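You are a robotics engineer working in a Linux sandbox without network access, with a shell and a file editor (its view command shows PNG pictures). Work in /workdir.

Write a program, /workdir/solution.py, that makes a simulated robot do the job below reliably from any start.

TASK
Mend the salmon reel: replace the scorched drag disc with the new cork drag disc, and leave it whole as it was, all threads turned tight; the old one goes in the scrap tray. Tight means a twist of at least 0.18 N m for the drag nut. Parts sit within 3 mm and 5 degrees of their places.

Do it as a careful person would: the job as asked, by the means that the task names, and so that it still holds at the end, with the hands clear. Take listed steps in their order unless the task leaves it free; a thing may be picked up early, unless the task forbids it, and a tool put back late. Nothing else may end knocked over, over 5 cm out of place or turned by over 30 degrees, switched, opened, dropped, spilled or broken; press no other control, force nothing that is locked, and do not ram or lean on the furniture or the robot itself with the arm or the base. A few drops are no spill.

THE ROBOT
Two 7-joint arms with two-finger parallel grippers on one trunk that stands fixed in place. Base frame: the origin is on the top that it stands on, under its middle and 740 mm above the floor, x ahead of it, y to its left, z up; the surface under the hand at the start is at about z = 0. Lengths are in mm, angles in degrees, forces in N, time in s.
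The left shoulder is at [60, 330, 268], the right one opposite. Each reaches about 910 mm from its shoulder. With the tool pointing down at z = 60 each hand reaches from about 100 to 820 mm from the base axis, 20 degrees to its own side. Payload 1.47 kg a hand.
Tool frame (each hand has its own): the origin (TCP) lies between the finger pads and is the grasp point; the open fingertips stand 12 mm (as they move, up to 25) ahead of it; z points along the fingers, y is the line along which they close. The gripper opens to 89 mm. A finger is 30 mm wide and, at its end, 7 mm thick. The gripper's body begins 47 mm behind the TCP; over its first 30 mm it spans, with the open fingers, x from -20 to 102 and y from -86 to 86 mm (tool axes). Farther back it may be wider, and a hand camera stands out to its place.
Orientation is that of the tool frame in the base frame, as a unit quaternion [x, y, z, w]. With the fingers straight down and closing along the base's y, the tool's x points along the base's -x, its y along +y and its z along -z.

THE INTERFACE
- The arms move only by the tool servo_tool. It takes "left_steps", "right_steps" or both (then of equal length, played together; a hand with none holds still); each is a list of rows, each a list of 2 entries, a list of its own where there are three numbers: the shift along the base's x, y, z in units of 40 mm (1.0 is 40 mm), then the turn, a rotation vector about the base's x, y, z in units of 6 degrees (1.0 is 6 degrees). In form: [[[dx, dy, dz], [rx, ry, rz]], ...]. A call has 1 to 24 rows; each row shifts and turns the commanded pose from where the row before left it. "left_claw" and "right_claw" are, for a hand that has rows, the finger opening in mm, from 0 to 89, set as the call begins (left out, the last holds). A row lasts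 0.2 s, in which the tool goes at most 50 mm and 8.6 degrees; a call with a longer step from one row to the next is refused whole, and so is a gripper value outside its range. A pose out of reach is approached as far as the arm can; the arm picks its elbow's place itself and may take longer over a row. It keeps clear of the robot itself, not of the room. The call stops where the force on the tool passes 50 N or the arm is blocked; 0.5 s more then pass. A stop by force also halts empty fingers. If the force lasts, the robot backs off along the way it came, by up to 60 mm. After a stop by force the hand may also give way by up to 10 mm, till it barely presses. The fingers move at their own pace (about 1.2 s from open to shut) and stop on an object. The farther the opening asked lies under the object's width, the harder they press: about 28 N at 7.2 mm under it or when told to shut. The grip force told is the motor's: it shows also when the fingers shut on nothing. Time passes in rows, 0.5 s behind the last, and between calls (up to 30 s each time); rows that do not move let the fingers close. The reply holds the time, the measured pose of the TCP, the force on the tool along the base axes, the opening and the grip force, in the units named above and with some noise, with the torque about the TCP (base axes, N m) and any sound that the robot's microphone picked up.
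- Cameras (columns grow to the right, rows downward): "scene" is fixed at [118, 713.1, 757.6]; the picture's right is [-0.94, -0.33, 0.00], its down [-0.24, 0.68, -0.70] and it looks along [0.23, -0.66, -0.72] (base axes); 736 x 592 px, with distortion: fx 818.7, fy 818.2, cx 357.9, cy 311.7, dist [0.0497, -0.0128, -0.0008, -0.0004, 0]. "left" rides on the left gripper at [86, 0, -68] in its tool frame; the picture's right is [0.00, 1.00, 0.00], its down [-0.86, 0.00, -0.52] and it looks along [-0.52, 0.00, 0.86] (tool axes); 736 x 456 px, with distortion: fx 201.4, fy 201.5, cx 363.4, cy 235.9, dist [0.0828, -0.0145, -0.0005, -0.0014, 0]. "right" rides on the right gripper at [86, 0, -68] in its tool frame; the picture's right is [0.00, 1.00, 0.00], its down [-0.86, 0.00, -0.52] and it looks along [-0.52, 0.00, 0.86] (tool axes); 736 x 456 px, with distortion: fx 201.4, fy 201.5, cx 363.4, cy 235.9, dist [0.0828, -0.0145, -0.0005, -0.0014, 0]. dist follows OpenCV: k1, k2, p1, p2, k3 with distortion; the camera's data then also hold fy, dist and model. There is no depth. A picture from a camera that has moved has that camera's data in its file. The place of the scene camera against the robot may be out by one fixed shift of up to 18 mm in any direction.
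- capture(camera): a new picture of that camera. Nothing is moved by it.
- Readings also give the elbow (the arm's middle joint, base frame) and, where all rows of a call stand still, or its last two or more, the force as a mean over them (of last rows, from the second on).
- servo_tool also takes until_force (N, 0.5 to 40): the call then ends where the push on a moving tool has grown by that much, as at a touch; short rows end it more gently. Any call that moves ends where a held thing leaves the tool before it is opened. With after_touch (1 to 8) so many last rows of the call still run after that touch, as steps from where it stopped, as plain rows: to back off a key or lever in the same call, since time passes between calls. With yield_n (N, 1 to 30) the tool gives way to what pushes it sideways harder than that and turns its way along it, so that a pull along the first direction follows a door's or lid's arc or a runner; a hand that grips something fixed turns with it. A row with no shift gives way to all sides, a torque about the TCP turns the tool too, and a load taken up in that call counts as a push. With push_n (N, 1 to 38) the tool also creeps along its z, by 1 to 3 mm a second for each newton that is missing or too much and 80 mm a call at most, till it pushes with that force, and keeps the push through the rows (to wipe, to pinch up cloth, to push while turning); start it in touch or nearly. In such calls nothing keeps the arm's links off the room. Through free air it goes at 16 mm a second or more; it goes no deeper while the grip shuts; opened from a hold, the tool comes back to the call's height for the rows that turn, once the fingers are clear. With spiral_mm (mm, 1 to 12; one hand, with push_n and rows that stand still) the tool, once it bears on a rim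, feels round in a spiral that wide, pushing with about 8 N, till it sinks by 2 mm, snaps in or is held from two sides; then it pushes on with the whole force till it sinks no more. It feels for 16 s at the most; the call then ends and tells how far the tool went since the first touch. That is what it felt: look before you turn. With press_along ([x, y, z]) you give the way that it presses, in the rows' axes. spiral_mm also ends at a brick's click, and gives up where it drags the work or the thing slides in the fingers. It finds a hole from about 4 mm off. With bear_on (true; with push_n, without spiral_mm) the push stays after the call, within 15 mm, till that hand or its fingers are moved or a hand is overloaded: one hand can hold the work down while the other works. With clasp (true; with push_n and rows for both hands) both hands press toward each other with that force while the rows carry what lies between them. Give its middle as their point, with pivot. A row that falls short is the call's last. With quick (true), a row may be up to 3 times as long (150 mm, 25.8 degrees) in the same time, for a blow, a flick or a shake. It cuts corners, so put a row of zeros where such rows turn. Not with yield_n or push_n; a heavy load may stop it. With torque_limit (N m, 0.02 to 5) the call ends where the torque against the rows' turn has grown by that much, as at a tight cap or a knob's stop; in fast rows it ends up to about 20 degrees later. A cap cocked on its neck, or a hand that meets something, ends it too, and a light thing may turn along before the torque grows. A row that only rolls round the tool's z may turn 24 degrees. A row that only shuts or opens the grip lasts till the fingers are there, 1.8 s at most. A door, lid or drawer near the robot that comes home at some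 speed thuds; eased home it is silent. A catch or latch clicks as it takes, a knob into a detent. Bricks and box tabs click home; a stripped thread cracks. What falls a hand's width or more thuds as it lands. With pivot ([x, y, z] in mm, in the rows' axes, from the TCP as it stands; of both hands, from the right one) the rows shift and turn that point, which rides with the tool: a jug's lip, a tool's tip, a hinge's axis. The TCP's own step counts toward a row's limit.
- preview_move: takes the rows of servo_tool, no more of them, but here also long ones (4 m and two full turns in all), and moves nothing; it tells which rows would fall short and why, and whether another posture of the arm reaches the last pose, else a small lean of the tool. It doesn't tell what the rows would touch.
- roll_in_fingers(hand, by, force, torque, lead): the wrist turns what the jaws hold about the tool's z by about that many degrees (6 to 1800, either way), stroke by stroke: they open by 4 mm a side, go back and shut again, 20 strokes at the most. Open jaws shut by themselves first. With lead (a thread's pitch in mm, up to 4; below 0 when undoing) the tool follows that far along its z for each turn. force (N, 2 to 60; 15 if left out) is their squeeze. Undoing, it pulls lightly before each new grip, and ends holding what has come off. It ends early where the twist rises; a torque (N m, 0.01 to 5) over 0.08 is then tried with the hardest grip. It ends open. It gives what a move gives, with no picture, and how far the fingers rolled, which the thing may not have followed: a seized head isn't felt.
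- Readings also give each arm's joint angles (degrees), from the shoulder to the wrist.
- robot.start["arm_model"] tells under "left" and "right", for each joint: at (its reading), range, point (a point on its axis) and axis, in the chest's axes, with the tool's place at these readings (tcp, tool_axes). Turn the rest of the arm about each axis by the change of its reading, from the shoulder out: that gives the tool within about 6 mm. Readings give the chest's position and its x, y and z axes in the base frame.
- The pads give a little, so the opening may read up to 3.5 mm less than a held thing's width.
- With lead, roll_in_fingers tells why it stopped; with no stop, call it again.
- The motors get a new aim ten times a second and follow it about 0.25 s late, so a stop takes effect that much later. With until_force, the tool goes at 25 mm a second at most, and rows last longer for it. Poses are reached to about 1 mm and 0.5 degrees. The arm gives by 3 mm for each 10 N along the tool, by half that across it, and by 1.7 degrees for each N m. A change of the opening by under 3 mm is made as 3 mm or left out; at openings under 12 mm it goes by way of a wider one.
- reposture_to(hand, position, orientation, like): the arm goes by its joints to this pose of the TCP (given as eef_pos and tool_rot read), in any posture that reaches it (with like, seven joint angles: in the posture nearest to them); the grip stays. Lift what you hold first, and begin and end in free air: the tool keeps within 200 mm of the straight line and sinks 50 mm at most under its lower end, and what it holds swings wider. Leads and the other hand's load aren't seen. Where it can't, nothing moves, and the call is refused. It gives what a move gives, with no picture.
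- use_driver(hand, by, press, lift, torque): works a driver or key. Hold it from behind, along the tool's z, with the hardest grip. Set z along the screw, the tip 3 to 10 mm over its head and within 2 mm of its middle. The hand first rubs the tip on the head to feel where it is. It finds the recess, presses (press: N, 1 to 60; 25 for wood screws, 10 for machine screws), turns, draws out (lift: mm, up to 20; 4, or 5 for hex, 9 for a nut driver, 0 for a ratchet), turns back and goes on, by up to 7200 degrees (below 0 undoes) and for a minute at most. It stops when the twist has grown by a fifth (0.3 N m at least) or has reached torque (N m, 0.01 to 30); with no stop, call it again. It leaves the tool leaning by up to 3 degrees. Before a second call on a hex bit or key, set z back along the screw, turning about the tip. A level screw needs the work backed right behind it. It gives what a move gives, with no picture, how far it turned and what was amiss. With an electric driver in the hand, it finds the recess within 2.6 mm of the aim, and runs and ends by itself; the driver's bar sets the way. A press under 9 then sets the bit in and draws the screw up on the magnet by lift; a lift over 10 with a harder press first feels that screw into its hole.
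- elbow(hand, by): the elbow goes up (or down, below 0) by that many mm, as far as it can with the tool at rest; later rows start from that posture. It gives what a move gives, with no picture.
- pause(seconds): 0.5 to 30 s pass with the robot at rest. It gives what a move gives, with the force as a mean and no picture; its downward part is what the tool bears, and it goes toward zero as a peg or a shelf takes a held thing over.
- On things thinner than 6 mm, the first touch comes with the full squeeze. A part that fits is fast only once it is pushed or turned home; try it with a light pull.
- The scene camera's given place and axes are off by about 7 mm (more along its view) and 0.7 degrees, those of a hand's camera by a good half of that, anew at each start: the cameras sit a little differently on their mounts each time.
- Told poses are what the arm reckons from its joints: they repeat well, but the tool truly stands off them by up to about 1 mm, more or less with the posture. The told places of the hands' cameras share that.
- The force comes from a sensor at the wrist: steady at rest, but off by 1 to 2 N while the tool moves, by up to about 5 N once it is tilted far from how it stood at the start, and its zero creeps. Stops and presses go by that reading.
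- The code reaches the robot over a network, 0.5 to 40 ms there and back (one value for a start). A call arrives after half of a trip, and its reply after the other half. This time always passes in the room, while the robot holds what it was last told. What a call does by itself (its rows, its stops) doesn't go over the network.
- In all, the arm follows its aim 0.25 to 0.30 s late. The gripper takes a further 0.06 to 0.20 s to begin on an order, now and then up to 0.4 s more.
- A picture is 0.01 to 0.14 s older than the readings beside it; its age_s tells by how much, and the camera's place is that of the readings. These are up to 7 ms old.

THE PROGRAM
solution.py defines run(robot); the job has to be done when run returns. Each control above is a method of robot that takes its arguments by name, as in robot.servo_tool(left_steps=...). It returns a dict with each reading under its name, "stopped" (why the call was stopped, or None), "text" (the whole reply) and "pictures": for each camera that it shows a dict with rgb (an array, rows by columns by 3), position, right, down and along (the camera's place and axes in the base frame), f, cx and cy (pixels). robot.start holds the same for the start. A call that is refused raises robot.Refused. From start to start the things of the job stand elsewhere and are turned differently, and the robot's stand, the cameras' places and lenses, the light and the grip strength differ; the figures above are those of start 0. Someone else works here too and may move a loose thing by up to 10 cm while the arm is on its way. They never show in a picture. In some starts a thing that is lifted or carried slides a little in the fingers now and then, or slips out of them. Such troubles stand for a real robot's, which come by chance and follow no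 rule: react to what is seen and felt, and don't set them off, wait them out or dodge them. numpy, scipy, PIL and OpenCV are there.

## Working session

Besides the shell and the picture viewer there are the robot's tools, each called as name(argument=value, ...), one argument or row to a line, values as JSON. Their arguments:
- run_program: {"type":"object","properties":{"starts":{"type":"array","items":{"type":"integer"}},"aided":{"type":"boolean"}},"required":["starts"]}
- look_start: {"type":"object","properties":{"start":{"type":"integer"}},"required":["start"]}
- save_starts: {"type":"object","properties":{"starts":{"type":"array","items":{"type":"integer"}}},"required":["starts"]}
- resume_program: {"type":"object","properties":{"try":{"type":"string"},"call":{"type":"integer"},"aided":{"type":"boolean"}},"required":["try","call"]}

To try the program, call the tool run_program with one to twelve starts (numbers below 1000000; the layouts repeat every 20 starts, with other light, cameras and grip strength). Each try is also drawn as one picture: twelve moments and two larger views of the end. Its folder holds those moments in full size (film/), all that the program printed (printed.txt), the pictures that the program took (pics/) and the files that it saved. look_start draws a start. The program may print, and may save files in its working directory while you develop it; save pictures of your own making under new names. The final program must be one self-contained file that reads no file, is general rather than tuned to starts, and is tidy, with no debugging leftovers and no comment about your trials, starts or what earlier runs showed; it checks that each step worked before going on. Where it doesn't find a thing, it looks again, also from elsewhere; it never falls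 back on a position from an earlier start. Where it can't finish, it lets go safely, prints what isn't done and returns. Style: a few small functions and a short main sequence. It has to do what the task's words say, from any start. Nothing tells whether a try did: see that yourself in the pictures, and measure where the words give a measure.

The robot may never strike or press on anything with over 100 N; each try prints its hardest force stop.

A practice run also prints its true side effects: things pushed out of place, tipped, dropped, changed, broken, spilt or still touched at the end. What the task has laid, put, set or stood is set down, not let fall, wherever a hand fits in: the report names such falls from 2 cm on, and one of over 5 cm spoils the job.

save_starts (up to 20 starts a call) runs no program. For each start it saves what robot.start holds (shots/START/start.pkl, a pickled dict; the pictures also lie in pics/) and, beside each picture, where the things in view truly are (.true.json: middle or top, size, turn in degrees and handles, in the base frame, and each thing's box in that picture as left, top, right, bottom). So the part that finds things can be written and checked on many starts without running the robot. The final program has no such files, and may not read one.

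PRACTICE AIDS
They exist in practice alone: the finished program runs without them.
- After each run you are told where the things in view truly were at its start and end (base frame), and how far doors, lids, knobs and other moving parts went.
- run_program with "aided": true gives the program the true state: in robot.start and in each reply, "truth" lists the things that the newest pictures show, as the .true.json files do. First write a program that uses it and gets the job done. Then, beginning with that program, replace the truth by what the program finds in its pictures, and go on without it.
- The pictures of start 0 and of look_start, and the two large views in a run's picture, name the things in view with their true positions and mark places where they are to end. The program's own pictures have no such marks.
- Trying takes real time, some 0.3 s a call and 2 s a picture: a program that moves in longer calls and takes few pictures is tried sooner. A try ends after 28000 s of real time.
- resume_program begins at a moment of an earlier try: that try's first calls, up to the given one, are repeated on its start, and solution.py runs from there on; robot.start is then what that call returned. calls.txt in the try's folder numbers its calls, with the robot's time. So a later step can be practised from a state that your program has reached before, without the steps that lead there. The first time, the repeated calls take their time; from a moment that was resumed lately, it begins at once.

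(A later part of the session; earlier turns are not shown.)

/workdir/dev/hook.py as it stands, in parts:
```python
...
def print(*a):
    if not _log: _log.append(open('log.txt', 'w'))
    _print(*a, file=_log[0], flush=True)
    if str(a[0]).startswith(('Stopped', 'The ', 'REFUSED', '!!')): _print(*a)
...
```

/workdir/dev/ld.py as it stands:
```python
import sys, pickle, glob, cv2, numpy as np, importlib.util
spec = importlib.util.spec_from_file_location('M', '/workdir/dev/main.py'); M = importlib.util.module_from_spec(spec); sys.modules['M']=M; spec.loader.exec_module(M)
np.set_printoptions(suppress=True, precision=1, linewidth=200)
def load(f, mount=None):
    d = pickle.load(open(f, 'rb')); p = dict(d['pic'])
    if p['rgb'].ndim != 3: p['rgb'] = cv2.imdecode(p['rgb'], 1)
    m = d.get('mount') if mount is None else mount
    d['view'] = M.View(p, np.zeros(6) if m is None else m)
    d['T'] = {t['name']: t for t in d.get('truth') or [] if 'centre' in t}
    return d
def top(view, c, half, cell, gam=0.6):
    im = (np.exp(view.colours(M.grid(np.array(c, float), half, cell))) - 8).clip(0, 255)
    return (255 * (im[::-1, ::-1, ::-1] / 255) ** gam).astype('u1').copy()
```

```bash
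cd /workdir && sed -n 330,900p dev/main.py
```

```text
            if np.linalg.norm(goal - self.pos) < near:
                return
            if self.joints[3] > 178:    # folded as far as it goes
                self.swing_elbow()
        raise Trouble(f"the {self.side} hand does not get to {goal.round()}")

    def feel(self, goal, force=3, step=2):
        """Slowly to `goal` or to a touch; tells how far it fell short."""
        self.rows(goal - self.pos, step=step, until_force=force)
        return np.linalg.norm(goal - self.pos)

    def grip(self, opening):
        self.rows(claw=opening)

    def rise(self, z):
        if self.pos[2] < z - 5:
            self.move(at(self.pos, z))

    def lift_elbow(self):
        if abs(self.joints[2]) > 20:
            self.read(self.robot.elbow(hand=self.side, by=150))

    def swing_elbow(self):
        """To the side on which the arm folds tightest and its shoulder is clear of the reel."""
        if self.joints[2] > -12:
            like = self.joints + (self.joints[2] + 30) * np.array([1, 0, -1, 0, -1, 0, 1])
            self.read(self.robot.reposture_to(hand=self.side, position=list(self.pos),
                                              orientation=list(self.rot.as_quat()), like=list(like)))

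    def follow(self, line, yaw, lean, bends=(), step=40):
        """Along a line, keeping off the arm's own base and the wrist off its stops."""
        last = len(line) - 1
        headings = self.heading(line)
        rolls = np.linspace(self.roll(), wrap(yaw - headings[-1]), len(line))
        leans = np.linspace(self.lean, lean, len(line))
        swept = abs(headings - headings[0])
        legs = int(swept[-1] // 35) + 1
        for i in sorted({*np.searchsorted(swept, swept[-1] * np.arange(1, legs) / legs), *bends, last}):
            reach = max(span(line[i] - self.base), 200 * (i < last))
            if abs(headings[i] + rolls[i] - self.heading(self.pos) - self.roll()) > 90:
                self.rows(turn=(rolls[i] - self.roll()) * UP, swing=20)
            via = at(self.base + reach * unit(headings[i]), line[i, 2])
            self.move(via, pointing(headings[i] + rolls[i], leans[i]), step=step)
            if i not in bends:
                self.lift_elbow()

    def travel(self, goal, yaw, lean=0.0):
        """The empty hand: up, across and down."""
        self.rise(max(goal[2], LOW))
        self.follow(np.linspace(self.pos, at(goal, self.pos[2]), 101), yaw, lean)
        self.move(goal, pointing(yaw, lean))

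    def carry(self, place, yaw, lean=0.0):
        """The held part: slowly to above `place`, just clear of the reel and of what lies on the table."""
        line = np.linspace(self.pos, self.carried_to(place, pointing(yaw, lean)), 5001)
        distance, stations = span(line - self.reel), [66, self.part.clear, 130, 145]
        clear = np.interp(distance, stations, [SPINDLE_TOP + 15, 60, 60, self.part.carry])
        line[:, 2] = clear - self.rot.apply(self.hold)[2]
        if line[0, 2] > self.pos[2] and self.feel(line[0], 15, 5) > 5:
            raise Trouble(f"the {self.part.name} is held fast")
        self.follow(line, yaw, lean, np.flatnonzero(np.diff(np.digitize(distance, stations))), 12)

    def facing(self, point, choice=0):
        """Yaw and lean with which the hand gets down to `point`, the camera clear of reel and robot."""
        reach = span(point - self.base)
        if not 175 < reach < 660:
            return self.heading(point), np.degrees(np.arcsin((np.clip(reach, 215, 645) - reach) / 247))
        robot = np.array([self.base, self.base * [1, -1, 1], 0 * UP])

        def clear(yaw):
            camera = point + np.outer([35, 70, 102], unit(yaw))
            return ((point[2] > 55 or span(camera - self.reel).min() > min(65, span(point - self.reel)))
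                    and span(camera[-1] - robot).min() > 150 and abs(wrap(yaw - self.heading(point))) < 165)

        yaws = list(filter(clear, -self.sign * np.array([90.0, 135, 180, -90, 45, -45]))) or [0.0]
        return yaws[choice % len(yaws)], 0.0

    def look(self):
        self.rows(rest=1)
        return View(self.robot.capture(camera=self.side)["pictures"][self.side], self.mount)

    def close_on(self, part, underside):
        self.grip(part.width - 12)
        if self.stopped_by(part):
            self.part, self.hold = part, self.rot.inv().apply(underside - self.pos)
        return self.part is part

    def let_go(self, margin=12):
        self.part = None
        self.grip(min(self.opening + margin, 89))

    def put_down(self):
        """Lower the held part onto whatever is under it."""
        self.feel(at(self.pos, 15))
        self.let_go()

    def take(self, part, underside, axis=UP):
        """Along the part's axis, turned as the hand is; tells whether it has the part."""
        tips = underside + (part.grip + 15 * abs(self.rot.inv().apply(axis)[0])) * axis
        goal = tips - self.rot.apply(UP) * fingertip(part.width)
        spare = fingertip(part.width) - fingertip(part.width + 16) + 0.7    # the tips advance in closing
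        self.move(goal + 30 * axis, claw=part.width + 16)
        if self.feel(goal - spare * axis, 4, 2.5) < 14:
            self.move(goal + ((self.pos - goal) @ axis + spare) * axis)
            if self.close_on(part, underside):
                return True
            self.grip(part.width + 16)
        return False

    def carried_to(self, underside, rot=None):
        """Where the tool is when the held part's underside is at this place."""
        return underside - (self.rot if rot is None else rot).apply(self.hold)

    def lower(self, place):
        """Lower the held part till it bears; tells how far above `place` that was."""
        return self.feel(self.carried_to(place) - 10 * UP) - 10

    def slide_on(self):
        """Bring the held part down over the spindle; tells whether it reached its seat."""
        entry, home = (self.carried_to(at(self.reel, z)) for z in (SPINDLE_TOP, self.part.seat))
        self.move(entry + 15 * UP)
        for _ in range(3):      # it may catch on the spindle's tip and on the step under the thread
            self.feel(at(self.pos, home[2] - 8))
            caught = self.pos[2]
            if caught > home[2] + 2.3:
                wide = 5 if caught > entry[2] - 3 else 2
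                self.rows(rest=1, push_n=8, spiral_mm=wide, press_along=[0, 0, -1])
            if self.pos[2] < home[2] + self.part.slack:
                return True
        return False


# ------------------------------------------------------------------ the job

class Job:
    def __init__(self, robot):
        self.robot = robot
        self.left, self.right = Arm(robot, "left"), Arm(robot, "right")
        self.place = {}     # where each thing was last known to be: the middle of its underside
        self.spots = []     # free places for the part in hand, the handiest first
        self.knobs = None   # bearing of the spool's knobs as last seen
        self.tilt = None    # and how the spool was tilted
        self.face_down = False  # whether the cork disc was last seen from the back
        self.spool_yaw = 90.0   # yaw of the hand that holds the spool as it stood in the reel

    def stand_by(self, arm):
        arm.travel(np.array([320.0, 420.0 * arm.sign, HIGH]), 0)
        arm.swing_elbow()

    # Finding things

    def search(self, arm, part, level=0.0):
        """Look over the table until two lookouts agree on where the part is."""
        seen = []
        for x, y in (270, 130), (290, 300), (250, 20), (330, 450), (250, 220), (250, -100), (260, 560):
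            arm.travel(np.array([x, y * arm.sign, HIGH]), 0)
            found = see(arm.look(), part, at(arm.pos, level + part.face) - [30, 0, 0], 420)
            for point in found:
                if any(span(point - other) < 18 for other in seen):
                    self.place[part] = point - part.face * UP
                    return
            seen += found
        raise Trouble(f"the {part.name} is nowhere to be seen")

    def calibrate(self, arm):
        """Find the spindle's axis and the camera's true pose from the holes in the spool."""
        centre = at(self.place[REEL], REEL.seat + REEL.face)
        sights = []
        for roll, z in (60, 215), (145, 165), (60, 145), (-25, 165), (20, 200), (100, 200), (0, 180):
            arm.travel(at(centre, z), arm.heading(centre) + roll * arm.sign)
            view = arm.look()
            found = see_spool(view, centre, 40)
            if found:
                centre, self.knobs, holes = found
                sights.append((view, view.pixels(holes), bearing(holes - centre)))
            if len(sights) == 4:
                break
        else:
            raise Trouble("the holes of the spool cannot be made out")

        def misfit(x):
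            errors = [x[:3] / 20, x[3:6] / 2]
            for view, pixels, angles in sights:
                slots = self.knobs + 45 * np.round((angles - self.knobs) / 45) + x[8]
                holes = at(x[6:8], centre[2]) + HOLE_RING * unit(slots)
                errors.append((View(view.picture, x[:6]).pixels(holes) - pixels).ravel())
            return np.concatenate(errors)

        fit = least_squares(misfit, np.r_[arm.mount, centre[:2], 0], loss="soft_l1", f_scale=0.2)
        if np.median(abs(fit.fun)) > 0.5:
            raise Trouble("the views of the spool do not agree")
        arm.mount, arm.reel = fit.x[:6], at(fit.x[6:8], 0)
        self.knobs += fit.x[8]
        for part in NUT, COLLAR, SPOOL, OLD_DISC:
            self.place[part] = at(arm.reel, part.seat)

    def survey(self):
        left, right = self.left, self.right
        for arm in left, right:
            arm.rise(HIGH)
        self.stand_by(right)
        self.search(left, REEL, REEL.seat)
        self.calibrate(left)
        self.search(left, NEW_DISC, REST_TOP)
        self.stand_by(left)
        self.calibrate(right)
        self.spool_yaw = self.knobs % 180
        self.search(right, TRAY)

    def find_room(self, arm, part):
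        """Look for bare places beside the reel, short of the leaflet; the best is kept for the spool."""
        arm.travel(np.array([280, arm.reel[1] + 230 * arm.sign, HIGH]), 0)
        points, room = bare_table(arm.look())
        reach, offset = span(points - arm.base), points - arm.reel
        handy = (reach > 215) & (reach < 520) & (offset[:, 1] * arm.sign > 140) & (points[:, 0] > 160)
        order = np.argsort(span(offset) + 30 * np.maximum(offset[:, 0] - 90, 0))
        self.spots = points[order][(handy & (room > 66))[order]]
        if part is not SPOOL and len(self.spots):
            self.spots = self.spots[span(self.spots - self.spots[0]) > 110]

    def locate(self, arm, part, attempt):
        """Look at a loose part from two heights and end above it; tells whether it is there."""
        mark = self.place[part] + part.face * UP
        marks = [mark] + [at(mark, 55 + part.face)] * int(span(mark - arm.reel) < 180)  # it may lie on the reel
        sights = []
        for z in 200, 90:
            by_reel = int(span(mark - arm.reel) < 130)
            yaw, lean = arm.facing(mark - part.face * UP, attempt * by_reel)
            above = mark + z * UP - 24 * pointing(yaw, lean).apply(UP) * [1, 1, 0]
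            arm.travel(at(above, max(above[2], 140 * by_reel)), yaw, lean)
            arm.grip(70)
            view = arm.look()
            found = [point for guess in marks for point in see(view, part, guess, 25 if sights else 130)
                     if span(view.on_level(point, part.seat + part.face) - arm.reel) > 12]
            if not found:
                return False
            mark = min(found, key=lambda point: span(point - mark))
            marks = [view.on_level(mark, guess[2]) for guess in marks]
            sights.append((view, mark))
        (far, a), (near, b) = sights
        levels = np.arange(0.0, 70)
        gaps = np.array([span(far.on_level(a, z) - near.on_level(b, z)) for z in levels + part.face])
        likely = (levels == 0) | ((levels == REST_TOP) & (part is NEW_DISC))
        mark = near.on_level(b, levels[np.argmin(gaps - 1.3 * likely)] + part.face)
        self.place[part] = mark - part.face * UP
        self.face_down = part is NEW_DISC and not shows_cork(near, mark)
        if part is SPOOL:
            face = self.place[part] + REEL.face * UP
            self.tilt = spool_tilt(near, mark, face)
            self.place[part] = mark - self.tilt.apply(part.face * UP)
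            self.knobs = (see_spool(near.turned(self.tilt.inv(), mark), face, 12) or (face, self.knobs))[1]
        return gaps.min() < 4

    # Handling parts

    def shed_disc(self, arm):
        """The old disc clings under the spool: hold that just lifted until the disc has sunk back."""
        arm.feel(arm.pos + 12 * UP, 15)
        for _ in range(8):
            arm.read(self.robot.pause(seconds=30))

    def take_from_spindle(self, arm, part):
        """Tells whether the part was there."""
        if part is NUT:
            return self.unscrew()
        arm.travel(at(arm.reel, LOW), self.spool_yaw if part is SPOOL else -90 * arm.sign)
        if arm.take(part, at(arm.reel, part.seat)) and part is SPOOL:
            self.knobs = self.spool_yaw
            self.shed_disc(arm)
        return arm.part is part

    def lay_flat(self, arm):
        """Take the leaning spool, the hand tilted to it as far as the arm allows, and set it down level."""
        underside, axis, upright = self.place[SPOOL], self.tilt.apply(UP), arm.rot
        turn = self.tilt * pointing(arm.yaw + wrap(self.knobs - arm.yaw, 180)) * upright.inv()
        for share in np.linspace(1, 0, 11):
            rot = Rotation.from_rotvec(share * turn.as_rotvec()) * upright
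            if np.linalg.norm(underside - rot.apply(300 * UP) - at(arm.base, 268)) > 215:   # wrist to shoulder
                break
        arm.move(underside + 110 * axis, rot)
        if arm.take(SPOOL, underside, axis):
            arm.feel(arm.pos + 50 * UP, 15, 5)
            arm.move(arm.pos, upright, swing=3)
            arm.carry(self.spots[0], arm.yaw, arm.lean)
            arm.put_down()
        arm.move(arm.pos + 60 * UP, upright)
        self.place[SPOOL] = at(arm.pos, 0)

    def hand_over(self, giver):
        """Pass the disc, held by its back, to the other hand, which so has it the right way up."""
        taker = self.right if giver is self.left else self.left
        middle, axis = np.array([300, 0, HIGH]), unit(90.0 * taker.sign)
        for arm, yaw in (giver, 90 * taker.sign), (taker, 0):       # their fingers cross
            arm.travel(middle + 170 * unit(90.0 * arm.sign), yaw, arm.lean)
            level = Rotation.from_euler("x", -90 * arm.sign, degrees=True) * arm.rot
            arm.move(arm.carried_to(middle, level) if arm.part else middle + 90 * axis, level, swing=4)
        passed = taker.take(NEW_DISC, middle - NEW_DISC.face * axis, axis)
        empty, holder = (giver, taker) if passed else (taker, giver)
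        empty.let_go()
        empty.move(empty.pos + 60 * unit(90.0 * empty.sign))
        empty.move(middle + 200 * unit(90.0 * empty.sign), pointing(0))
        self.stand_by(empty)
        self.face_down = not passed
        return holder

    def pick_up(self, arm, part):
        """Grip the part, on the spindle or wherever it lies."""
        if span(self.place[part] - arm.reel) < 60:
            if self.take_from_spindle(arm, part):
                return
            self.place[part] = at(self.place[part], 0)
        for attempt in range(6):
            if not self.locate(arm, part, attempt):
                self.search(arm, part)
                continue
            if part is SPOOL:       # the fingers go down between its knobs
                turn = wrap(self.knobs - arm.yaw, 180)
                if abs(arm.lean) > 2:
                    turn = np.clip(turn, -55, 55)
                elif abs(arm.roll() + turn) > 150:
                    turn -= 180 * np.sign(arm.roll())
                arm.rows(turn=turn * UP, swing=20)
            if part is SPOOL and np.degrees(self.tilt.magnitude()) > 8:
                self.lay_flat(arm)
            elif arm.take(part, self.place[part]):
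                return
        raise Trouble(f"the {part.name} cannot be picked up")

    def bring(self, arm, part, deliver):
        """Pick the part up and deliver it; begin afresh if that fails or the part slips."""
        for _ in range(6):
            try:
                self.pick_up(arm, part)
                if self.face_down:
                    arm = self.hand_over(arm)
                    arm.move(at(arm.reel, 300), pointing(-90 * arm.sign), swing=4)
                if self.face_down:
                    raise Trouble("the cork disc cannot be turned over")
                if deliver(arm):
                    return arm
            except Slipped:
                print(f"The {part.name} has slipped out of the fingers.")
                self.place[part] = at(arm.pos, 0)
                arm.grip(part.width + 16)
        raise Trouble(f"the {part.name} does not get to its place")

    def put_aside(self, arm):
        """Set the held part down on a bare place; on a second one if it bears too soon on the first."""
        part, spots = arm.part, self.spots
        if not len(spots):
            raise Trouble(f"there is no room to put the {part.name} aside")
        spots = [spots[0], *spots[span(spots - spots[0]) > 110][:1]]
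        for spot in spots:
            arm.carry(spot, arm.facing(spot)[0] if abs(arm.lean) < 2 else arm.heading(spot), arm.lean)
            if arm.lower(spot) < 7.5 or spot is spots[-1]:
                break
            if part is SPOOL:
                self.shed_disc(arm)
        arm.let_go()
        self.place[part] = spot
        return True

    def fit(self, arm):
        """Bring the held part onto the spindle, or else put it back; tells whether it is on."""
        part = arm.part
        yaw = self.spool_yaw + wrap(arm.yaw - self.knobs, 180) if part is SPOOL else -90 * arm.sign
        self.spots = np.array([self.place[part]])
        arm.carry(arm.reel, yaw, arm.lean)
        if not arm.slide_on():
            return not self.put_aside(arm)
        self.place[part] = at(arm.reel, part.seat)
        if part is NUT:
            return self.screw_down()
        arm.let_go()
        return True

    def scrap(self, arm):
        """Set the held disc down in the tray; tells whether it is seen there afterwards."""
        for z in 115, 230, 230, 230:
            tray = self.place[TRAY]
            yaw, lean = arm.facing(tray)
            arm.carry(tray - 40 * unit(yaw) * (lean == 0), yaw, lean)
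            arm.rise(z)
            found = see(arm.look(), TRAY, at(tray, TRAY.face), 130)
            if found:
                self.place[TRAY] = at(found[0], 0)
                if span(found[0] - tray) < 20:
                    break
        else:
            raise Trouble("the scrap tray cannot be made out")
        floor = self.place[OLD_DISC] = at(self.place[TRAY], 4)
        arm.carry(floor, yaw, lean)
        if arm.lower(floor) > 13:
            raise Trouble("the scorched disc does not go into the tray")
        arm.let_go(6)
        arm.rise(LOW)
        view = arm.look()
        return bool(see(view, TRAY, at(floor, TRAY.face), 15) and see(view, OLD_DISC, floor + 9 * UP, 20))

    # The nut

    def regrip_nut(self, yaw):
        """Open, wind the wrist back to `yaw` and close again; tells whether the nut is there."""
        arm = self.right
        arm.part = None
        arm.grip(NUT.width + 14)
        arm.rows(turn=(yaw - arm.yaw) * UP, swing=23.5)
        arm.lift_elbow()
        arm.move(at(arm.reel, NUT_TOP - 11 + fingertip(NUT.width)), pointing(yaw))
        return arm.close_on(NUT, at(arm.reel, NUT.seat))

    def unscrew(self):
        """Turn the nut until a light pull lifts it; tells whether the hand has it."""
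        arm = self.right
        arm.travel(at(arm.reel, LOW), YAW_MIN)
        arm.move(at(arm.reel, 148), claw=NUT.width + 16)
        if arm.feel(at(arm.reel, 126), 4, 3) > 4:
            return False
        for _ in range(24):
            if not self.regrip_nut(YAW_MIN):
                return False
            start = arm.pos[2]
            arm.rows(turn=(YAW_MAX - YAW_MIN) * UP, swing=23.5, push_n=4, press_along=[0, 0, 1])
            if arm.pos[2] > start + 2.2 and arm.feel(at(arm.pos, max(arm.pos[2] + 7, start + 14)), 7, 1.5) < 3:
                return True
        raise Trouble("the drag nut does not come off")

    def pull_tight(self):
        """Short pulls on the held nut; tells whether three of them met the full twist."""
        twists = []
        while len(twists) < (10 if max(twists, default=0) > 0.1 else 3):
            self.right.rows(turn=-6 * UP, swing=3)
            twists.append(self.right.twist)
            if sum(twist > TIGHT for twist in twists) == 3:
                return True
        return False

    def screw_down(self):
        """Run the held nut down and pull it tight; tells whether it got tight."""
        arm = self.right
        for _ in range(32):
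            axis = list(at(arm.reel, arm.pos[2]) - arm.pos)
            resists = arm.rows(turn=(YAW_MIN - arm.yaw) * UP, pivot=axis, push_n=4, torque_limit=0.1)
            if not self.regrip_nut(YAW_MAX):
                return False
            if resists and self.pull_tight():
                arm.let_go(14)
                return True
        arm.let_go(14)
        raise Trouble("the drag nut does not get tight")

    def nut_top(self):
        """Feel how high the nut stands."""
        arm = self.right
        arm.move(at(arm.reel, LOW - 10))
        arm.grip(14)
        arm.feel(at(arm.reel, 128), 3, 1.5)
        return arm.pos[2] - fingertip(14)

    # The steps

    def take_off(self, part):
        self.find_room(self.right, part)
        self.bring(self.right, part, self.put_aside)

    def fit_cork_disc(self):
        self.stand_by(self.right)
        arm = self.bring(self.left, NEW_DISC, self.fit)
        arm.travel(at(arm.reel, LOW), -90 * arm.sign)
        if np.median(arm.look().ring(at(arm.reel, NEW_DISC.seat + NEW_DISC.face), 17) @ WARM) < 0.35:
            raise Trouble("the cork face is not to be seen on the spindle")
        self.stand_by(arm)

    def tighten_nut(self):
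        self.bring(self.right, NUT, self.fit)
        if abs(self.nut_top() - NUT_TOP) > 2.5:
            raise Trouble("the drag nut is tight but not at its place")

    def withdraw(self):
        """Set down whatever is still held, and take the hands clear."""
        for arm in self.left, self.right:
            try:
                if arm.part:
                    arm.put_down()
                arm.rise(260)
            except (Trouble, Slipped, self.robot.Refused) as trouble:
                print(f"The {arm.side} hand is not clear: {trouble!r}")


def run(robot):
    job = Job(robot)
    steps = [
        ("find the reel, the cork disc and the tray", job.survey),
        ("take off the drag nut", lambda: job.take_off(NUT)),
        ("take off the thrust collar", lambda: job.take_off(COLLAR)),
        ("take off the spool", lambda: job.take_off(SPOOL)),
        ("put the scorched disc in the tray", lambda: job.bring(job.right, OLD_DISC, job.scrap)),
        ("fit the cork disc", job.fit_cork_disc),
        ("put back the spool", lambda: job.bring(job.right, SPOOL, job.fit)),
        ("put back the thrust collar", lambda: job.bring(job.right, COLLAR, job.fit)),
        ("screw the drag nut tight", job.tighten_nut),
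    ]
    for done, (_, step) in enumerate(steps):
        try:
            step()
        except (Trouble, robot.Refused) as trouble:
            print(f"Stopped: {trouble}. Not done: {'; '.join(name for name, _ in steps[done:])}.")
            break
    else:
        print("The reel is mended.")
    job.withdraw()
```

```bash
cd /workdir && ls runs/ | tail -15; ls runs/048_start114; cat dev/hook.py; cat dev/b.sh; wc runs/048_start114/printed.txt runs/048_start114/calls.txt
```

```text
047_start109
047_start110
047_start111
048_start103
048_start106
048_start108
048_start112
048_start113
048_start114
048_start115
048_start116
048_start117
048_start118
048_start119
048_start120
012_l_search.pkl
017_l_search.pkl
022_l_calibrate.pkl
027_l_calibrate.pkl
031_l_calibrate.pkl
036_l_calibrate.pkl
042_l_search.pkl
048_l_search.pkl
059_r_calibrate.pkl
064_r_calibrate.pkl
069_r_calibrate.pkl
075_r_calibrate.pkl
081_r_search.pkl
086_r_search.pkl
090_r_find_room.pkl
202_r_find_room.pkl
226_r_find_room.pkl
271_r_scrap.pkl
279_r_scrap.pkl
292_l_locate.pkl
297_l_locate.pkl
328_l_locate.pkl
333_l_locate.pkl
352_l_fit_cork_disc.pkl
365_r_locate.pkl
370_r_locate.pkl
392_r_locate.pkl
397_r_locate.pkl
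422_r_locate.pkl
427_r_locate.pkl
calls.txt
film
film.png
log.txt
pics
printed.txt
solution.py


# ===== development hook =====
import pickle, sys, traceback
np.set_printoptions(suppress=True, precision=1, linewidth=250)
_run = run
_print = print
_log = []
def print(*a):
    if not _log: _log.append(open('log.txt', 'w'))
    _print(*a, file=_log[0], flush=True)
    if str(a[0]).startswith(('Stopped', 'The ', 'REFUSED', '!!')): _print(*a)
class Proxy:
    def __init__(s, robot):
        s.r = robot; s.start = robot.start; s.Refused = robot.Refused; s.n = 0; s.T = {}
    def __getattr__(s, name):
        def call(**kw):
            f = sys._getframe(1); names = []
            while f and f.f_code.co_name != 'run':
                if f.f_code.co_name not in ('rows', '<lambda>'): names.append(f.f_code.co_name)
                f = f.f_back
            tag = '/'.join(names[::-1][-3:])
            try: rep = getattr(s.r, name)(**kw)
            except s.Refused as e:
                print('REFUSED', tag, name, kw, e); raise
            s.n += 1
            side = kw.get('hand') or kw.get('camera') or ('left' if 'left_steps' in kw else 'right')
            if name == 'capture':
                p = dict(rep['pictures'][side]); p['rgb'] = cv2.imencode('.png', p['rgb'])[1]
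                arm = getattr(s.job, side, None)
                pickle.dump({'pic': p, 'truth': rep.get('truth'), 'mount': arm and arm.mount, 'pos': arm and arm.pos, 'rot': arm and arm.rot.as_quat()}, open(f"{s.n:03d}_{side[0]}_{names[::-1][-2] if len(names)>1 else ''}.pkl", 'wb'))
                held = ''
                if arm and arm.part:
                    H = {'drag nut': 11.5, 'thrust collar': 4.5, 'spool': 23.5, 'cork disc': 4.5, 'scorched disc': 4.5}[arm.part.name]
                    for t in rep.get('truth') or []:
                        if 'centre' in t and t['name'].replace('drag disc', 'disc').replace('reel ', '') == arm.part.name:
                            held = f" HELD {arm.part.name} off {arm.rot.inv().apply(np.array(t['centre']) - H * UP - arm.pos) - arm.hold} tilt {t['tilt']} w {arm.opening}"
                print(f'{s.n:3d} PIC {tag}{held}')
            else:
                e = Rotation.from_quat(rep[side + '_tool_rot']).as_euler('ZYX', degrees=True)
                st = (rep['stopped'] or '').split('): ')[-1][:40]
                print(f"{s.n:3d} {rep['time']:5.0f} {side[0]} {tag:34s} {np.array(rep[side+'_eef_pos'])} e{e[:2]} f{np.array(rep[side+'_wrist_force'])} t{rep[side+'_torque'][2]} w{rep[side+'_grip_width']} j{np.round(rep[side+'_joint angles']).astype(int).tolist()} {st}")
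                for l in rep['text'].split('\n'):
                    if l and not l.startswith(('left_', 'right_', 'chest', 'time', 'stopped')) and 'joints allow' not in l: print('      >', l[:250])
            for t in rep.get('truth') or []:
                if 'centre' in t and name == 'capture':
                    c = np.r_[t['centre'], t['tilt']]
                    if t['name'] not in s.T or np.abs(s.T[t['name']] - c).max() > 1.5:
                        print('      TRUTH', t['name'], c[:3], 'yaw', t['yaw'], 'tilt', t['tilt']); s.T[t['name']] = c
            return rep
        return call
def _watch(cls, name, show):
    old = getattr(cls, name)
    def new(self, *a, **k):
        r = old(self, *a, **k); print('   ==', name, show(self, r, *a)); return r
    setattr(cls, name, new)
_watch(Job, 'calibrate', lambda j, r, arm: (arm.mount.round(2).tolist(), arm.reel.round(2).tolist(), j.knobs))
_watch(Job, 'search', lambda j, r, arm, p, *a: (p.name, j.place.get(p)))
_watch(Job, 'locate', lambda j, r, arm, p, *a: (p.name, r, j.place.get(p)))
_watch(Job, 'find_room', lambda j, r, arm, p: (p.name, len(j.spots), j.spots[:1] - arm.reel))
_watch(Arm, 'slide_on', lambda arm, r: (arm.part.name, r, (arm.pos + arm.rot.apply(arm.hold) - at(arm.reel, arm.part.seat))))
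_watch(Job, 'nut_top', lambda j, r: r)
_watch(Job, 'scrap', lambda j, r, arm: (r, j.place[TRAY]))
_init = Job.__init__
def _init2(self, robot): _init(self, robot); robot.job = self
Job.__init__ = _init2
_carry = Arm.carry
def _carry2(self, *a, **k):
    _carry(self, *a, **k)
    self.robot.capture(camera=self.side)
if HELD_PICS: Arm.carry = _carry2
def run(robot):
    try: _run(Proxy(robot))
    except Exception:
        print('traceback ' + traceback.format_exc()); print('!! ' + ' | '.join(traceback.format_exc().split('\n')[-5:]))
#!/bin/sh
# build: main + hook (+ extra)
cd /workdir; (cat dev/main.py; echo "HELD_PICS = ${HELD:-1}"; cat dev/hook.py $1) > solution.py; python3 -c "import ast;ast.parse(open('/workdir/solution.py').read())"
    1     4    20 runs/048_start114/printed.txt
  529  2116 11616 runs/048_start114/calls.txt
  530  2120 11636 total
```

```bash
cd /workdir && cat dev/audit.py; grep -n "spiral" runs/048_start114/calls.txt | cut -c1-250
```

```text
import sys,re,glob,numpy as np
for d in [x for g in sys.argv[1:] for x in sorted(glob.glob(g))]:
    L=open(d+'/log.txt').read().split('\n')
    tw=[float(re.search(r'\] t(-?[\d.]+)',l)[1]) for l in L if '/pull_tight' in l]
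    top=[l.split()[-1][:5] for l in L if '== nut_top' in l]
    so=[re.search(r"\('(.*?)', (\w+), array\(\[(.*?)\]",l).groups() for l in L if '== slide_on' in l]
    print(d[5:],'twist',tw[-3:],'top',top,' '.join(f"{a.split()[-1][:3]}{'' if b=='True' else '!FAIL'}:{c.split(',')[-1].strip()}" for a,b,c in so))
    for l in L:
        m=re.match(r'\s*\d+\s+\d+ [lr] (\S+)\s+\[.*?\] e\[.*?\] f\[(.*?)\]',l)
        if m and (m[1].endswith(('/move','follow','elbow')) and np.linalg.norm([float(x) for x in m[2].split()])>5 or np.linalg.norm([float(x) for x in m[2].split()])>22): print('     ',l[:150])
        if 'slipped' in l or 'REFUSED' in l or 'sound' in l or 'thud' in l: print('     ',l[:150])
```

```bash
cd /workdir && awk '/^284/,/^356/' runs/048_start114/log.txt | cut -c1-200; python3 - <<'E'
import glob
print(sorted(glob.glob('/workdir/runs/048_start114/film/*')))
E
```

```text
284   631 r stand_by/travel/move               [ 319.9 -418.9  370.4] e[-0.2  0.1] f[-0.3 -0.5 -0.4] t0.01 w52.1 j[-3, -39, -10, 127, -6, 92, -11] 
285   632 r fit_cork_disc/stand_by/swing_elbow [ 320.  -419.4  370.5] e[-0.2  0. ] f[-0.3 -0.3 -0.2] t0.01 w52.1 j[25, -45, -26, 126, -18, 96, 4] 
286   634 l travel/follow/move                 [257.5 300.8 368.9] e[-17.5   8.3] f[ 0.3 -0.4  0.2] t0.0 w88.9 j[32, -47, -12, 129, -8, 106, 5] 
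287   635 l travel/follow/move                 [224.2 214.7 370.1] e[-39.8  12.6] f[ 0.5 -0.5  0. ] t-0.01 w88.9 j[41, -42, -3, 127, -2, 107, -1] 
288   636 l travel/follow/move                 [132.7 197.6 370.4] e[-61.   16.2] f[ 0.5 -0.1  0.1] t0.05 w88.9 j[51, -48, 6, 130, 2, 114, -6] 
289   637 l locate/travel/move                 [133.4 196.6 221.7] e[-61.   16.5] f[ 0.1 -0.4  0.3] t0.0 w88.9 j[51, -53, 8, 157, 4, 93, -7] 
290   638 l new/locate/grip                    [133.4 196.7 221.8] e[-61.   16.4] f[ 0.6 -0.5  0.2] t0.01 w70.0 j[51, -54, 7, 157, 5, 93, -7] 
291   639 l new/locate/look                    [133.4 196.7 221.8] e[-61.   16.4] f[ 0.6 -0.5  0.3] t0.02 w70.0 j[51, -54, 7, 157, 5, 93, -7] 
292 PIC new/locate/look
293   640 l travel/follow/move                 [137.  196.7 221.7] e[-60.4  16. ] f[ 0.6 -0.7  0.1] t0.0 w70.0 j[51, -54, 7, 157, 4, 92, -7] 
294   642 l locate/travel/move                 [135.7 196.4 112.4] e[-60.4  16.1] f[ 0.5 -1.   0.7] t0.0 w70.0 j[52, -46, 10, 172, 6, 70, -6] 
295   642 l new/locate/grip                    [136.2 197.  112.2] e[-60.4  16. ] f[ 0.6 -0.6  0.2] t0.01 w70.0 j[52, -46, 9, 172, 6, 70, -6] 
296   643 l new/locate/look                    [136.2 196.9 112.2] e[-60.4  16. ] f[ 0.4 -0.4  0.3] t0.01 w70.0 j[52, -46, 9, 172, 6, 70, -6] 
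297 PIC new/locate/look
   == locate ('cork disc', np.True_, array([132.1, 204.3,   8. ]))
298   644 l pick_up/take/move                  [135.4 198.2  61.2] e[-60.1  16. ] f[ 0.6 -0.5  0.4] t0.02 w61.9 j[52, -36, 11, 177, 8, 56, -5] 
299   648 l pick_up/take/feel                  [135.2 198.3  29.7] e[-60.1  15.9] f[ 0.8 -0.5  1.1] t0.02 w61.9 j[52, -27, 12, 178, 8, 44, -5] the force on the tool changed by as much
300   648 l pick_up/take/move                  [135.8 199.   33.2] e[-60.1  15.8] f[ 0.5 -0.7  0.3] t0.0 w61.9 j[52, -28, 12, 178, 8, 46, -5] 
301   650 l take/close_on/grip                 [135.9 198.9  33.4] e[-60.1  15.8] f[ 0.5 -0.7  0.8] t-0.01 w45.5 j[52, -28, 12, 178, 8, 46, -5] 
302   652 l fit/carry/feel                     [135.5 198.4  61.3] e[-60.1  15.8] f[ 0.6 -0.7  0.2] t0.01 w45.5 j[52, -37, 11, 177, 8, 56, -6] 
303   653 l carry/follow/move                  [158.2 156.   61.3] e[-61.1  16. ] f[ 0.3 -0.7  0.3] t0.0 w45.5 j[50, -22, 12, 168, 6, 50, -5] 
304   654 l carry/follow/move                  [152.5 152.4  85.8] e[-64.9  15.7] f[ 0.3 -0.7  0. ] t0.0 w45.5 j[52, -28, 13, 167, 6, 57, -7] 
305   655 l carry/follow/move                  [149.6 151.7  85.1] e[-66.9  15.7] f[ 0.6 -0.5  0.1] t0.01 w45.5 j[52, -28, 13, 167, 6, 57, -8] 
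306   657 l carry/follow/move                  [149.4 115.9 141.8] e[-78.   15.8] f[ 0.6 -0.4  0. ] t0.02 w45.5 j[55, -29, 14, 156, 4, 68, -13] 
307   659 l carry/follow/move                  [160.5  43.7 140.3] e[-89.7  15.6] f[ 0.4 -0.4 -0.1] t0.02 w45.5 j[56, -14, 17, 144, -1, 64, -17] 
308   660 l new/slide_on/move                  [160.1  44.5 141.8] e[-89.7  15.6] f[ 0.7 -0.7  0.2] t0.03 w45.5 j[56, -14, 17, 144, -1, 64, -17] 
309   663 l new/slide_on/feel                  [160.4  44.7 120.3] e[-89.7  15.6] f[ 0.5 -0.5  0.8] t0.04 w45.5 j[56, -12, 18, 146, -1, 60, -16] the force on the tool changed by as much
310   668 l fit/new/slide_on                   [159.8  45.  113.4] e[-90.2  15.7] f[ 0.7 -1.1  1. ] t0.03 w45.1 j[56, -11, 18, 147, -2, 58, -16] it sank and bears again, or is held from
      > the left tool went since the first touch: [-0.7, 1.0, -6.7]
311   669 l new/slide_on/feel                  [159.8  44.8 113.3] e[-90.2  15.7] f[ 0.7 -1.7  0.1] t0.02 w44.8 j[56, -11, 18, 147, -2, 58, -16] the force on the tool changed by as much
312   675 l fit/new/slide_on                   [159.7  44.3 112.6] e[-89.3  15. ] f[ 0.7 -1.   0.7] t0.02 w44.4 j[55, -11, 18, 147, -2, 58, -16] it sank and bears again, or is held from
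      > the left tool went since the first touch: [-0.3, 0.2, -0.1]
313   676 l new/slide_on/feel                  [159.7  44.3 112.6] e[-89.4  15. ] f[ 0.6 -0.8  0.7] t0.03 w44.4 j[55, -11, 18, 147, -2, 58, -16] the force on the tool changed by as much
314   689 l fit/new/slide_on                   [159.7  44.5 112.4] e[-91.1  14.8] f[ 0.  -0.3  1. ] t0.02 w44.4 j[55, -12, 19, 148, -2, 57, -17] it sank and bears again, or is held from
      > the left tool went since the first touch: [0.0, 0.2, -0.2]
   == slide_on ('cork disc', False, array([-0.4, -0.1, 54.9]))
315   690 l put_aside/carry/feel               [159.7  44.6 141.9] e[-91.   14.7] f[ 0.3 -0.1  0.3] t0.01 w44.4 j[55, -15, 19, 145, 0, 63, -18] 
316   692 l carry/follow/move                  [147.9 116.2 141.2] e[-78.6  14.8] f[ 0.2 -0.3  0.4] t0.02 w44.1 j[54, -30, 16, 157, 5, 67, -15] 
317   694 l carry/follow/move                  [149.8 150.9  85.1] e[-67.4  14.9] f[0.7 0.2 0.3] t0.04 w44.1 j[51, -29, 15, 167, 8, 56, -10] 
318   695 l carry/follow/move                  [153.6 152.1  85. ] e[-65.3  14.9] f[ 0.7 -0.3  0.8] t0.03 w44.1 j[50, -29, 14, 167, 7, 56, -9] 
319   696 l carry/follow/move                  [157.8 156.8  61.8] e[-61.7  14.6] f[ 0.7 -0.1  0.2] t0.03 w44.1 j[48, -25, 15, 169, 7, 50, -6] 
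320   697 l carry/follow/move                  [135.4 198.7  61.3] e[-60.   14.7] f[ 0.8 -0.2  0.5] t0.04 w44.1 j[50, -39, 13, 178, 10, 56, -7] 
321   701 l put_aside/lower/feel               [135.5 198.4  32.5] e[-60.   14.7] f[ 0.7 -0.5  0.5] t0.02 w44.1 j[50, -30, 14, 179, 11, 45, -7] the force on the tool changed by as much
322   702 l put_aside/let_go/grip              [135.4 198.5  32.5] e[-60.   14.7] f[ 0.6 -0.4  0.6] t0.03 w55.6 j[50, -30, 14, 179, 11, 45, -7] 
323   704 l travel/rise/move                   [135.2 198.5 216.1] e[-60.   14.5] f[ 0.7 -0.6  0.6] t0.03 w55.6 j[48, -56, 9, 159, 6, 92, -8] 
324   705 l travel/follow/move                 [136.5 198.4 217.2] e[-59.9  16.8] f[ 0.7 -0.2  0.6] t0.03 w55.6 j[48, -53, 9, 157, 5, 92, -8] 
325   705 l locate/travel/move                 [134.7 198.6 217. ] e[-60.6  16.7] f[ 0.6 -0.2  0.4] t0.02 w55.6 j[48, -54, 9, 157, 5, 92, -8] 
326   706 l new/locate/grip                    [134.7 198.6 217. ] e[-60.6  16.7] f[ 0.6 -0.1  0.4] t0.03 w69.6 j[48, -54, 9, 157, 5, 92, -8] 
327   707 l new/locate/look                    [134.7 198.6 217. ] e[-60.6  16.7] f[ 0.7 -0.2  0.3] t0.03 w69.6 j[48, -54, 9, 157, 5, 92, -8] 
328 PIC new/locate/look
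329   708 l travel/follow/move                 [138.1 194.3 217.1] e[-59.9  15.3] f[ 0.4 -0.2  0.6] t0.02 w69.6 j[48, -54, 10, 158, 5, 91, -8] 
330   709 l locate/travel/move                 [136.8 194.3 106.8] e[-60.6  15.5] f[ 0.9 -0.3  0.1] t0.04 w69.6 j[49, -46, 13, 172, 9, 69, -8] 
331   710 l new/locate/grip                    [136.9 194.3 106.9] e[-60.6  15.3] f[ 0.6 -0.5  0.5] t0.02 w69.6 j[49, -46, 13, 173, 9, 68, -8] 
332   711 l new/locate/look                    [136.9 194.2 107. ] e[-60.6  15.3] f[ 0.7 -0.4  0.3] t0.03 w69.6 j[49, -46, 13, 173, 9, 68, -8] 
333 PIC new/locate/look
   == locate ('cork disc', np.True_, array([135.9, 196.7,  13. ]))
334   712 l pick_up/take/move                  [138.6 191.5  65.6] e[-60.6  15.4] f[ 0.7 -0.1  0.3] t0.04 w61.6 j[49, -36, 14, 175, 10, 56, -8] 
335   715 l pick_up/take/feel                  [138.9 190.9  33.6] e[-60.6  15.3] f[ 0.6 -0.1  0.6] t0.03 w61.6 j[49, -27, 16, 177, 11, 45, -7] 
336   716 l pick_up/take/move                  [139.7 191.8  37.1] e[-60.6  15.2] f[ 0.3 -0.5  0.4] t0.0 w61.6 j[48, -28, 15, 177, 11, 46, -8] 
337   718 l take/close_on/grip                 [139.8 191.8  37.1] e[-60.6  15.2] f[ 0.6 -0.3  0.3] t0.01 w44.4 j[48, -28, 15, 177, 10, 46, -8] 
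338   719 l fit/carry/feel                     [139.1 192.2  64.2] e[-60.5  15.3] f[ 0.2 -0.5 -0.1] t0.01 w44.4 j[49, -36, 14, 176, 10, 55, -8] 
339   721 l carry/follow/move                  [155.1 153.8  83.9] e[-63.6  15.2] f[ 0.4 -0.4  0.5] t0.01 w44.4 j[48, -29, 16, 167, 8, 56, -8] 
340   721 l carry/follow/move                  [152.  152.7  84.2] e[-65.7  15.3] f[ 0.7 -0.5  0.2] t0.01 w44.4 j[49, -29, 16, 167, 8, 56, -9] 
341   723 l carry/follow/move                  [151.1 116.  140.7] e[-77.4  15.5] f[ 0.4 -0.4 -0.1] t0.02 w44.4 j[52, -29, 17, 156, 6, 67, -15] 
342   725 l carry/follow/move                  [161.   44.5 139.4] e[-90.  15.] f[ 0.4 -0.1  0.4] t0.02 w44.4 j[52, -15, 21, 145, 0, 63, -18] 
343   726 l carry/follow/lift_elbow            [160.8  44.4 139.7] e[-90.  15.] f[ 0.3 -0.3  0.2] t0.01 w44.4 j[52, -15, 21, 145, 0, 63, -18] 
      > left hand out of reach, approached as far as the arm can: row 1
344   727 l new/slide_on/move                  [160.8  44.5 139.6] e[-90.  15.] f[ 0.3 -0.3  0.1] t0.01 w44.4 j[52, -15, 21, 145, 0, 63, -18] 
345   730 l new/slide_on/feel                  [160.5  44.4 112.1] e[-90.  15.] f[0.3 0.1 1. ] t0.01 w44.4 j[52, -11, 21, 147, -1, 58, -17] the force on the tool changed by as much
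346   736 l fit/new/slide_on                   [160.   44.3  55.9] e[-90.2  15.1] f[0.6 0.  1.4] t0.03 w44.4 j[51, -2, 22, 150, -5, 47, -13] it sank and bears again, or is held from
      > the left tool went since the first touch: [-0.3, 0.1, -56.0]
   == slide_on ('cork disc', True, array([-0.8, -0.3, -0.2]))
347   737 l fit/let_go/grip                    [159.9  44.3  55.8] e[-90.2  15.1] f[ 0.3 -0.2  0.8] t0.02 w56.0 j[51, -2, 22, 150, -5, 47, -13] 
348   738 l travel/rise/move                   [159.6  44.2 165.1] e[-90.2  14.9] f[ 0.7 -0.3  0.4] t0.04 w56.0 j[52, -18, 21, 143, 1, 68, -20] 
349   740 l travel/follow/move                 [160.9  50.2 165.5] e[-89.8   0. ] f[ 0.1 -0.6  0.4] t0.02 w56.0 j[54, -31, 16, 156, 10, 55, -28] 
350   740 l fit_cork_disc/travel/move          [159.4  51.3 164.9] e[-90.2   0. ] f[ 0.5 -0.1  0.2] t0.01 w56.0 j[54, -32, 16, 156, 10, 55, -28] 
351   741 l fit_cork_disc/look                 [159.6  51.4 165. ] e[-90.2   0. ] f[ 0.6 -0.2  0.5] t0.01 w56.0 j[54, -32, 16, 156, 10, 55, -28] 
352 PIC fit_cork_disc/look
353   743 l travel/rise/move                   [159.2  51.7 370.2] e[-90.   0.] f[ 0.4 -0.1  0.5] t0.01 w56.0 j[53, -36, 12, 124, 7, 90, -28] 
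354   745 l travel/follow/move                 [221.8 195.1 370. ] e[-59.3  -0.1] f[ 0.4 -0.2  0.5] t0.01 w56.0 j[41, -51, -1, 133, 0, 98, -19] 
355   746 l travel/follow/move                 [265.7 295.1 369.4] e[-28.7   0.1] f[0.6 0.  0.4] t0.01 w56.0 j[26, -52, -8, 133, -7, 99, -8] 
356   748 l travel/follow/move                 [319.9 419.6 370.5] e[-0.2  0.1] f[ 0.7 -0.3  0.5] t0.01 w56.0 j[16, -43, -21, 126, -14, 94, -2] 
['/workdir/runs/048_start114/film/00_0s.png', '/workdir/runs/048_start114/film/01_33s.png', '/workdir/runs/048_start114/film/02_66s.png', '/workdir/runs/048_start114/film/03_101s.png', '/workdir/runs/048_start114/film/04_144s.png', '/workdir/runs/048_start114/film/05_205s.png', '/workdir/runs/048_start114/film/06_317s.png', '/workdir/runs/048_start114/film/07_504s.png', '/workdir/runs/048_start114/film/08_668s.png', '/workdir/runs/048_start114/film/09_781s.png', '/workdir/runs/048_start114/film/10_926s.png', '/workdir/runs/048_start114/film/11_1051s.png']
```

```bash
cd /workdir && ls shots | head -50; grep -n "==" runs/048_start114/log.txt | cut -c1-200; python3 - <<'E'
import json,glob
for f in glob.glob('/workdir/shots/14/pics/*scene*.true.json'):
    for t in json.load(open(f)) if isinstance(json.load(open(f)),list) else json.load(open(f)).get('things',[]):
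        print(t)
E
cat dev/t15.py | head -60
```

```text
0
1
10
11
12
13
14
15
16
17
18
19
2
3
4
5
6
7
8
9
18:   == search ('reel', array([158.5,  51.1,  41. ]))
39:   == calibrate ([2.28, -2.9, 5.6, -0.72, 0.03, 0.14], [159.88, 50.77, 0.0], np.float64(89.2818426471874))
53:   == search ('cork disc', array([130. , 202.9,  13. ]))
86:   == calibrate ([1.17, -4.89, -5.17, -0.56, -0.08, -0.22], [160.23, 50.48, 0.0], np.float64(90.11536367860658))
98:   == search ('scrap tray', array([ 231.1, -257.3,    0. ]))
103:   == find_room ('drag nut', 4171, array([[  87.4, -487. ,    0. ]]))
235:   == find_room ('thrust collar', 3060, array([[ 156.1, -170.1,    0. ]]))
262:   == find_room ('spool', 2934, array([[  57.8, -146.2,    0. ]]))
321:   == scrap (True, array([ 231.7, -260.6,    0. ]))
341:   == locate ('cork disc', np.True_, array([132.1, 204.3,   8. ]))
362:   == slide_on ('cork disc', False, array([-0.4, -0.1, 54.9]))
382:   == locate ('cork disc', np.True_, array([135.9, 196.7,  13. ]))
398:   == slide_on ('cork disc', True, array([-0.8, -0.3, -0.2]))
424:   == locate ('spool', np.True_, array([218.9, -95.7,   0. ]))
440:   == slide_on ('spool', True, array([-1. , -0. , -0.3]))
454:   == locate ('thrust collar', np.True_, array([ 317.6, -119.7,    0. ]))
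470:   == slide_on ('thrust collar', True, array([-0.5,  0.1, -0.8]))
489:   == locate ('drag nut', np.True_, array([ 248.6, -436.9,    0. ]))
508:   == slide_on ('drag nut', True, array([-0. , -0.6,  0. ]))
606:   == nut_top 112.53637566535483
{'name': 'cork drag disc', 'centre': [134.0, 201.0, 18.0], 'size': [46.0, 46.0, 9.0], 'yaw': -86.0, 'tilt': 0, 'foot_top_z': [13.0, 22.0], 'box': [437, 393, 471, 421]}
{'name': 'reel spool', 'centre': [160.0, 50.0, 64.0], 'size': [112.0, 112.0, 47.0], 'yaw': -90.0, 'tilt': 0, 'foot_top_z': [41.0, 88.0], 'box': [403, 290, 478, 346]}
{'name': 'thrust collar', 'centre': [160.0, 50.0, 84.0], 'size': [22.0, 22.0, 9.0], 'yaw': -90.0, 'tilt': 0, 'foot_top_z': [80.0, 89.0], 'box': [434, 300, 449, 309]}
{'name': 'drag nut', 'centre': [160.0, 50.0, 101.0], 'size': [36.0, 36.0, 23.0], 'yaw': -90.0, 'tilt': 0, 'foot_top_z': [89.0, 112.0], 'box': [430, 281, 456, 304]}
{'name': 'reel scrap', 'top': [230.0, -260.0, 4.0], 'size': [114.0, 84.0], 'yaw': -90.0}
{'name': 'reel leaflet', 'centre': [450.0, 134.0, 133.0], 'size': [420.0, 193.0, 265.0], 'yaw': -110.0, 'tilt': 0, 'foot_top_z': [0.0, 265.0], 'box': [79, 143, 362, 488]}
{'name': 'disc rest', 'centre': [134.0, 201.0, 7.0], 'size': [70.0, 70.0, 13.0], 'yaw': -86.0, 'tilt': 0, 'foot_top_z': [0.0, 13.0], 'box': [427, 396, 480, 434]}
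{'name': 'scrap tray', 'centre': [230.0, -260.0, 11.0], 'size': [120.0, 90.0, 22.0], 'yaw': -90.0, 'tilt': 0, 'foot_top_z': [0.0, 22.0], 'box': [379, 208, 431, 254]}
import sys; sys.path.insert(0,'dev')
from ld import *
from M import *
from multiprocessing import Pool
def one(f):
    d=load(f); v=d['view']; T=d['T']
    half = 420 if 'search' in f or 'room' in f else 130
    out=[]
    for lvl in (9,) + ((64,) if half<200 else ()):
        cen = at(d['pos'],lvl)-[30,0,0]
        bores=blobs(v,cen,half,DARK,9,0.22,0.3)
        for p in see(v,OLD_DISC,cen,half):
            if np.median(v.ring(p,29)@RED)<0.35:
                near=[n for n,t in T.items() if span(v.on_level(p,t['centre'][2]+4)-np.array(t['centre']))<12]
                out.append((p.round().tolist(),near))
    return f,out
fs=[f for g in sys.argv[1:] for f in sorted(glob.glob(g))]
with Pool(2) as P:
    for f,o in P.map(one,fs):
        if o: print(f,o)
print(len(fs))
```

```bash
cd /workdir && grep -h "== locate ('cork" runs/047*/log.txt runs/048*/log.txt -H | cut -c1-150; cat dev/show.py
```

```text
runs/047_start100/log.txt:   == locate ('cork disc', np.True_, array([278.6, 313.1,  13. ]))
runs/047_start101/log.txt:   == locate ('cork disc', np.True_, array([181., 284.,  13.]))
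runs/047_start102/log.txt:   == locate ('cork disc', np.True_, array([187.2, 291.7,  13. ]))
runs/047_start104/log.txt:   == locate ('cork disc', np.True_, array([119.2, 170.5,  13. ]))
runs/047_start105/log.txt:   == locate ('cork disc', np.True_, array([ 97.3, 210.3,  13. ]))
runs/047_start106/log.txt:   == locate ('cork disc', np.True_, array([192.4, 203.4,  13. ]))
runs/047_start107/log.txt:   == locate ('cork disc', np.True_, array([ 64.8, 188.4,  13. ]))
runs/047_start108/log.txt:   == locate ('cork disc', np.True_, array([230.3, 156.7,  13. ]))
runs/047_start109/log.txt:   == locate ('cork disc', np.True_, array([190.9, 266. ,  13. ]))
runs/047_start110/log.txt:   == locate ('cork disc', np.True_, array([215.6, 408.1,  13. ]))
runs/047_start111/log.txt:   == locate ('cork disc', np.True_, array([234.8, 439.6,  13. ]))
runs/048_start103/log.txt:   == locate ('cork disc', np.True_, array([113.9, 107. ,  13. ]))
runs/048_start106/log.txt:   == locate ('cork disc', np.True_, array([192.3, 203.7,  13. ]))
runs/048_start108/log.txt:   == locate ('cork disc', np.True_, array([230.7, 157.6,  13. ]))
runs/048_start112/log.txt:   == locate ('cork disc', np.True_, array([192.7, 262. ,  13. ]))
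runs/048_start113/log.txt:   == locate ('cork disc', np.True_, array([ 78.3, 215.9,  13. ]))
runs/048_start114/log.txt:   == locate ('cork disc', np.True_, array([132.1, 204.3,   8. ]))
runs/048_start114/log.txt:   == locate ('cork disc', np.True_, array([135.9, 196.7,  13. ]))
runs/048_start115/log.txt:   == locate ('cork disc', np.True_, array([256.5, 278.8,  13. ]))
runs/048_start116/log.txt:   == locate ('cork disc', np.True_, array([215.3, 323.1,  13. ]))
runs/048_start117/log.txt:   == locate ('cork disc', np.True_, array([167.1, 270.7,  13. ]))
runs/048_start118/log.txt:   == locate ('cork disc', np.True_, array([178.4, 285.3,  13. ]))
runs/048_start119/log.txt:   == locate ('cork disc', np.True_, array([200.5, 325. ,  13. ]))
runs/048_start120/log.txt:   == locate ('cork disc', np.True_, array([278. , 313.8,  13. ]))
import sys, pickle, cv2, numpy as np
# show.py out cols scale crop|- gamma files   (png-encoded or raw pkls)
out, cols, sc, crop, gam = sys.argv[1], int(sys.argv[2]), float(sys.argv[3]), sys.argv[4], float(sys.argv[5])
ims=[]
for f in sys.argv[6:]:
    if f.endswith('.pkl'):
        r=pickle.load(open(f,'rb'))['pic']['rgb']
        im = r if r.ndim==3 else cv2.imdecode(r,1)
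        im=im[...,::-1].copy()
    else: im=cv2.imread(f)
    if crop!='-':
        a,b,c,d=map(int,crop.split(',')); im=im[b:d,a:c]
    im=(255*(im/255.)**gam).astype('u1')
    im=cv2.resize(im,None,fx=sc,fy=sc,interpolation=cv2.INTER_CUBIC)
    cv2.putText(im,'/'.join(f.split('/')[-2:])[-40:],(4,14),0,0.45,(0,255,255),1)
    ims.append(im)
while len(ims)%cols: ims.append(np.zeros_like(ims[0]))
cv2.imwrite(out,np.vstack([np.hstack(ims[i:i+cols]) for i in range(0,len(ims),cols)]))
```

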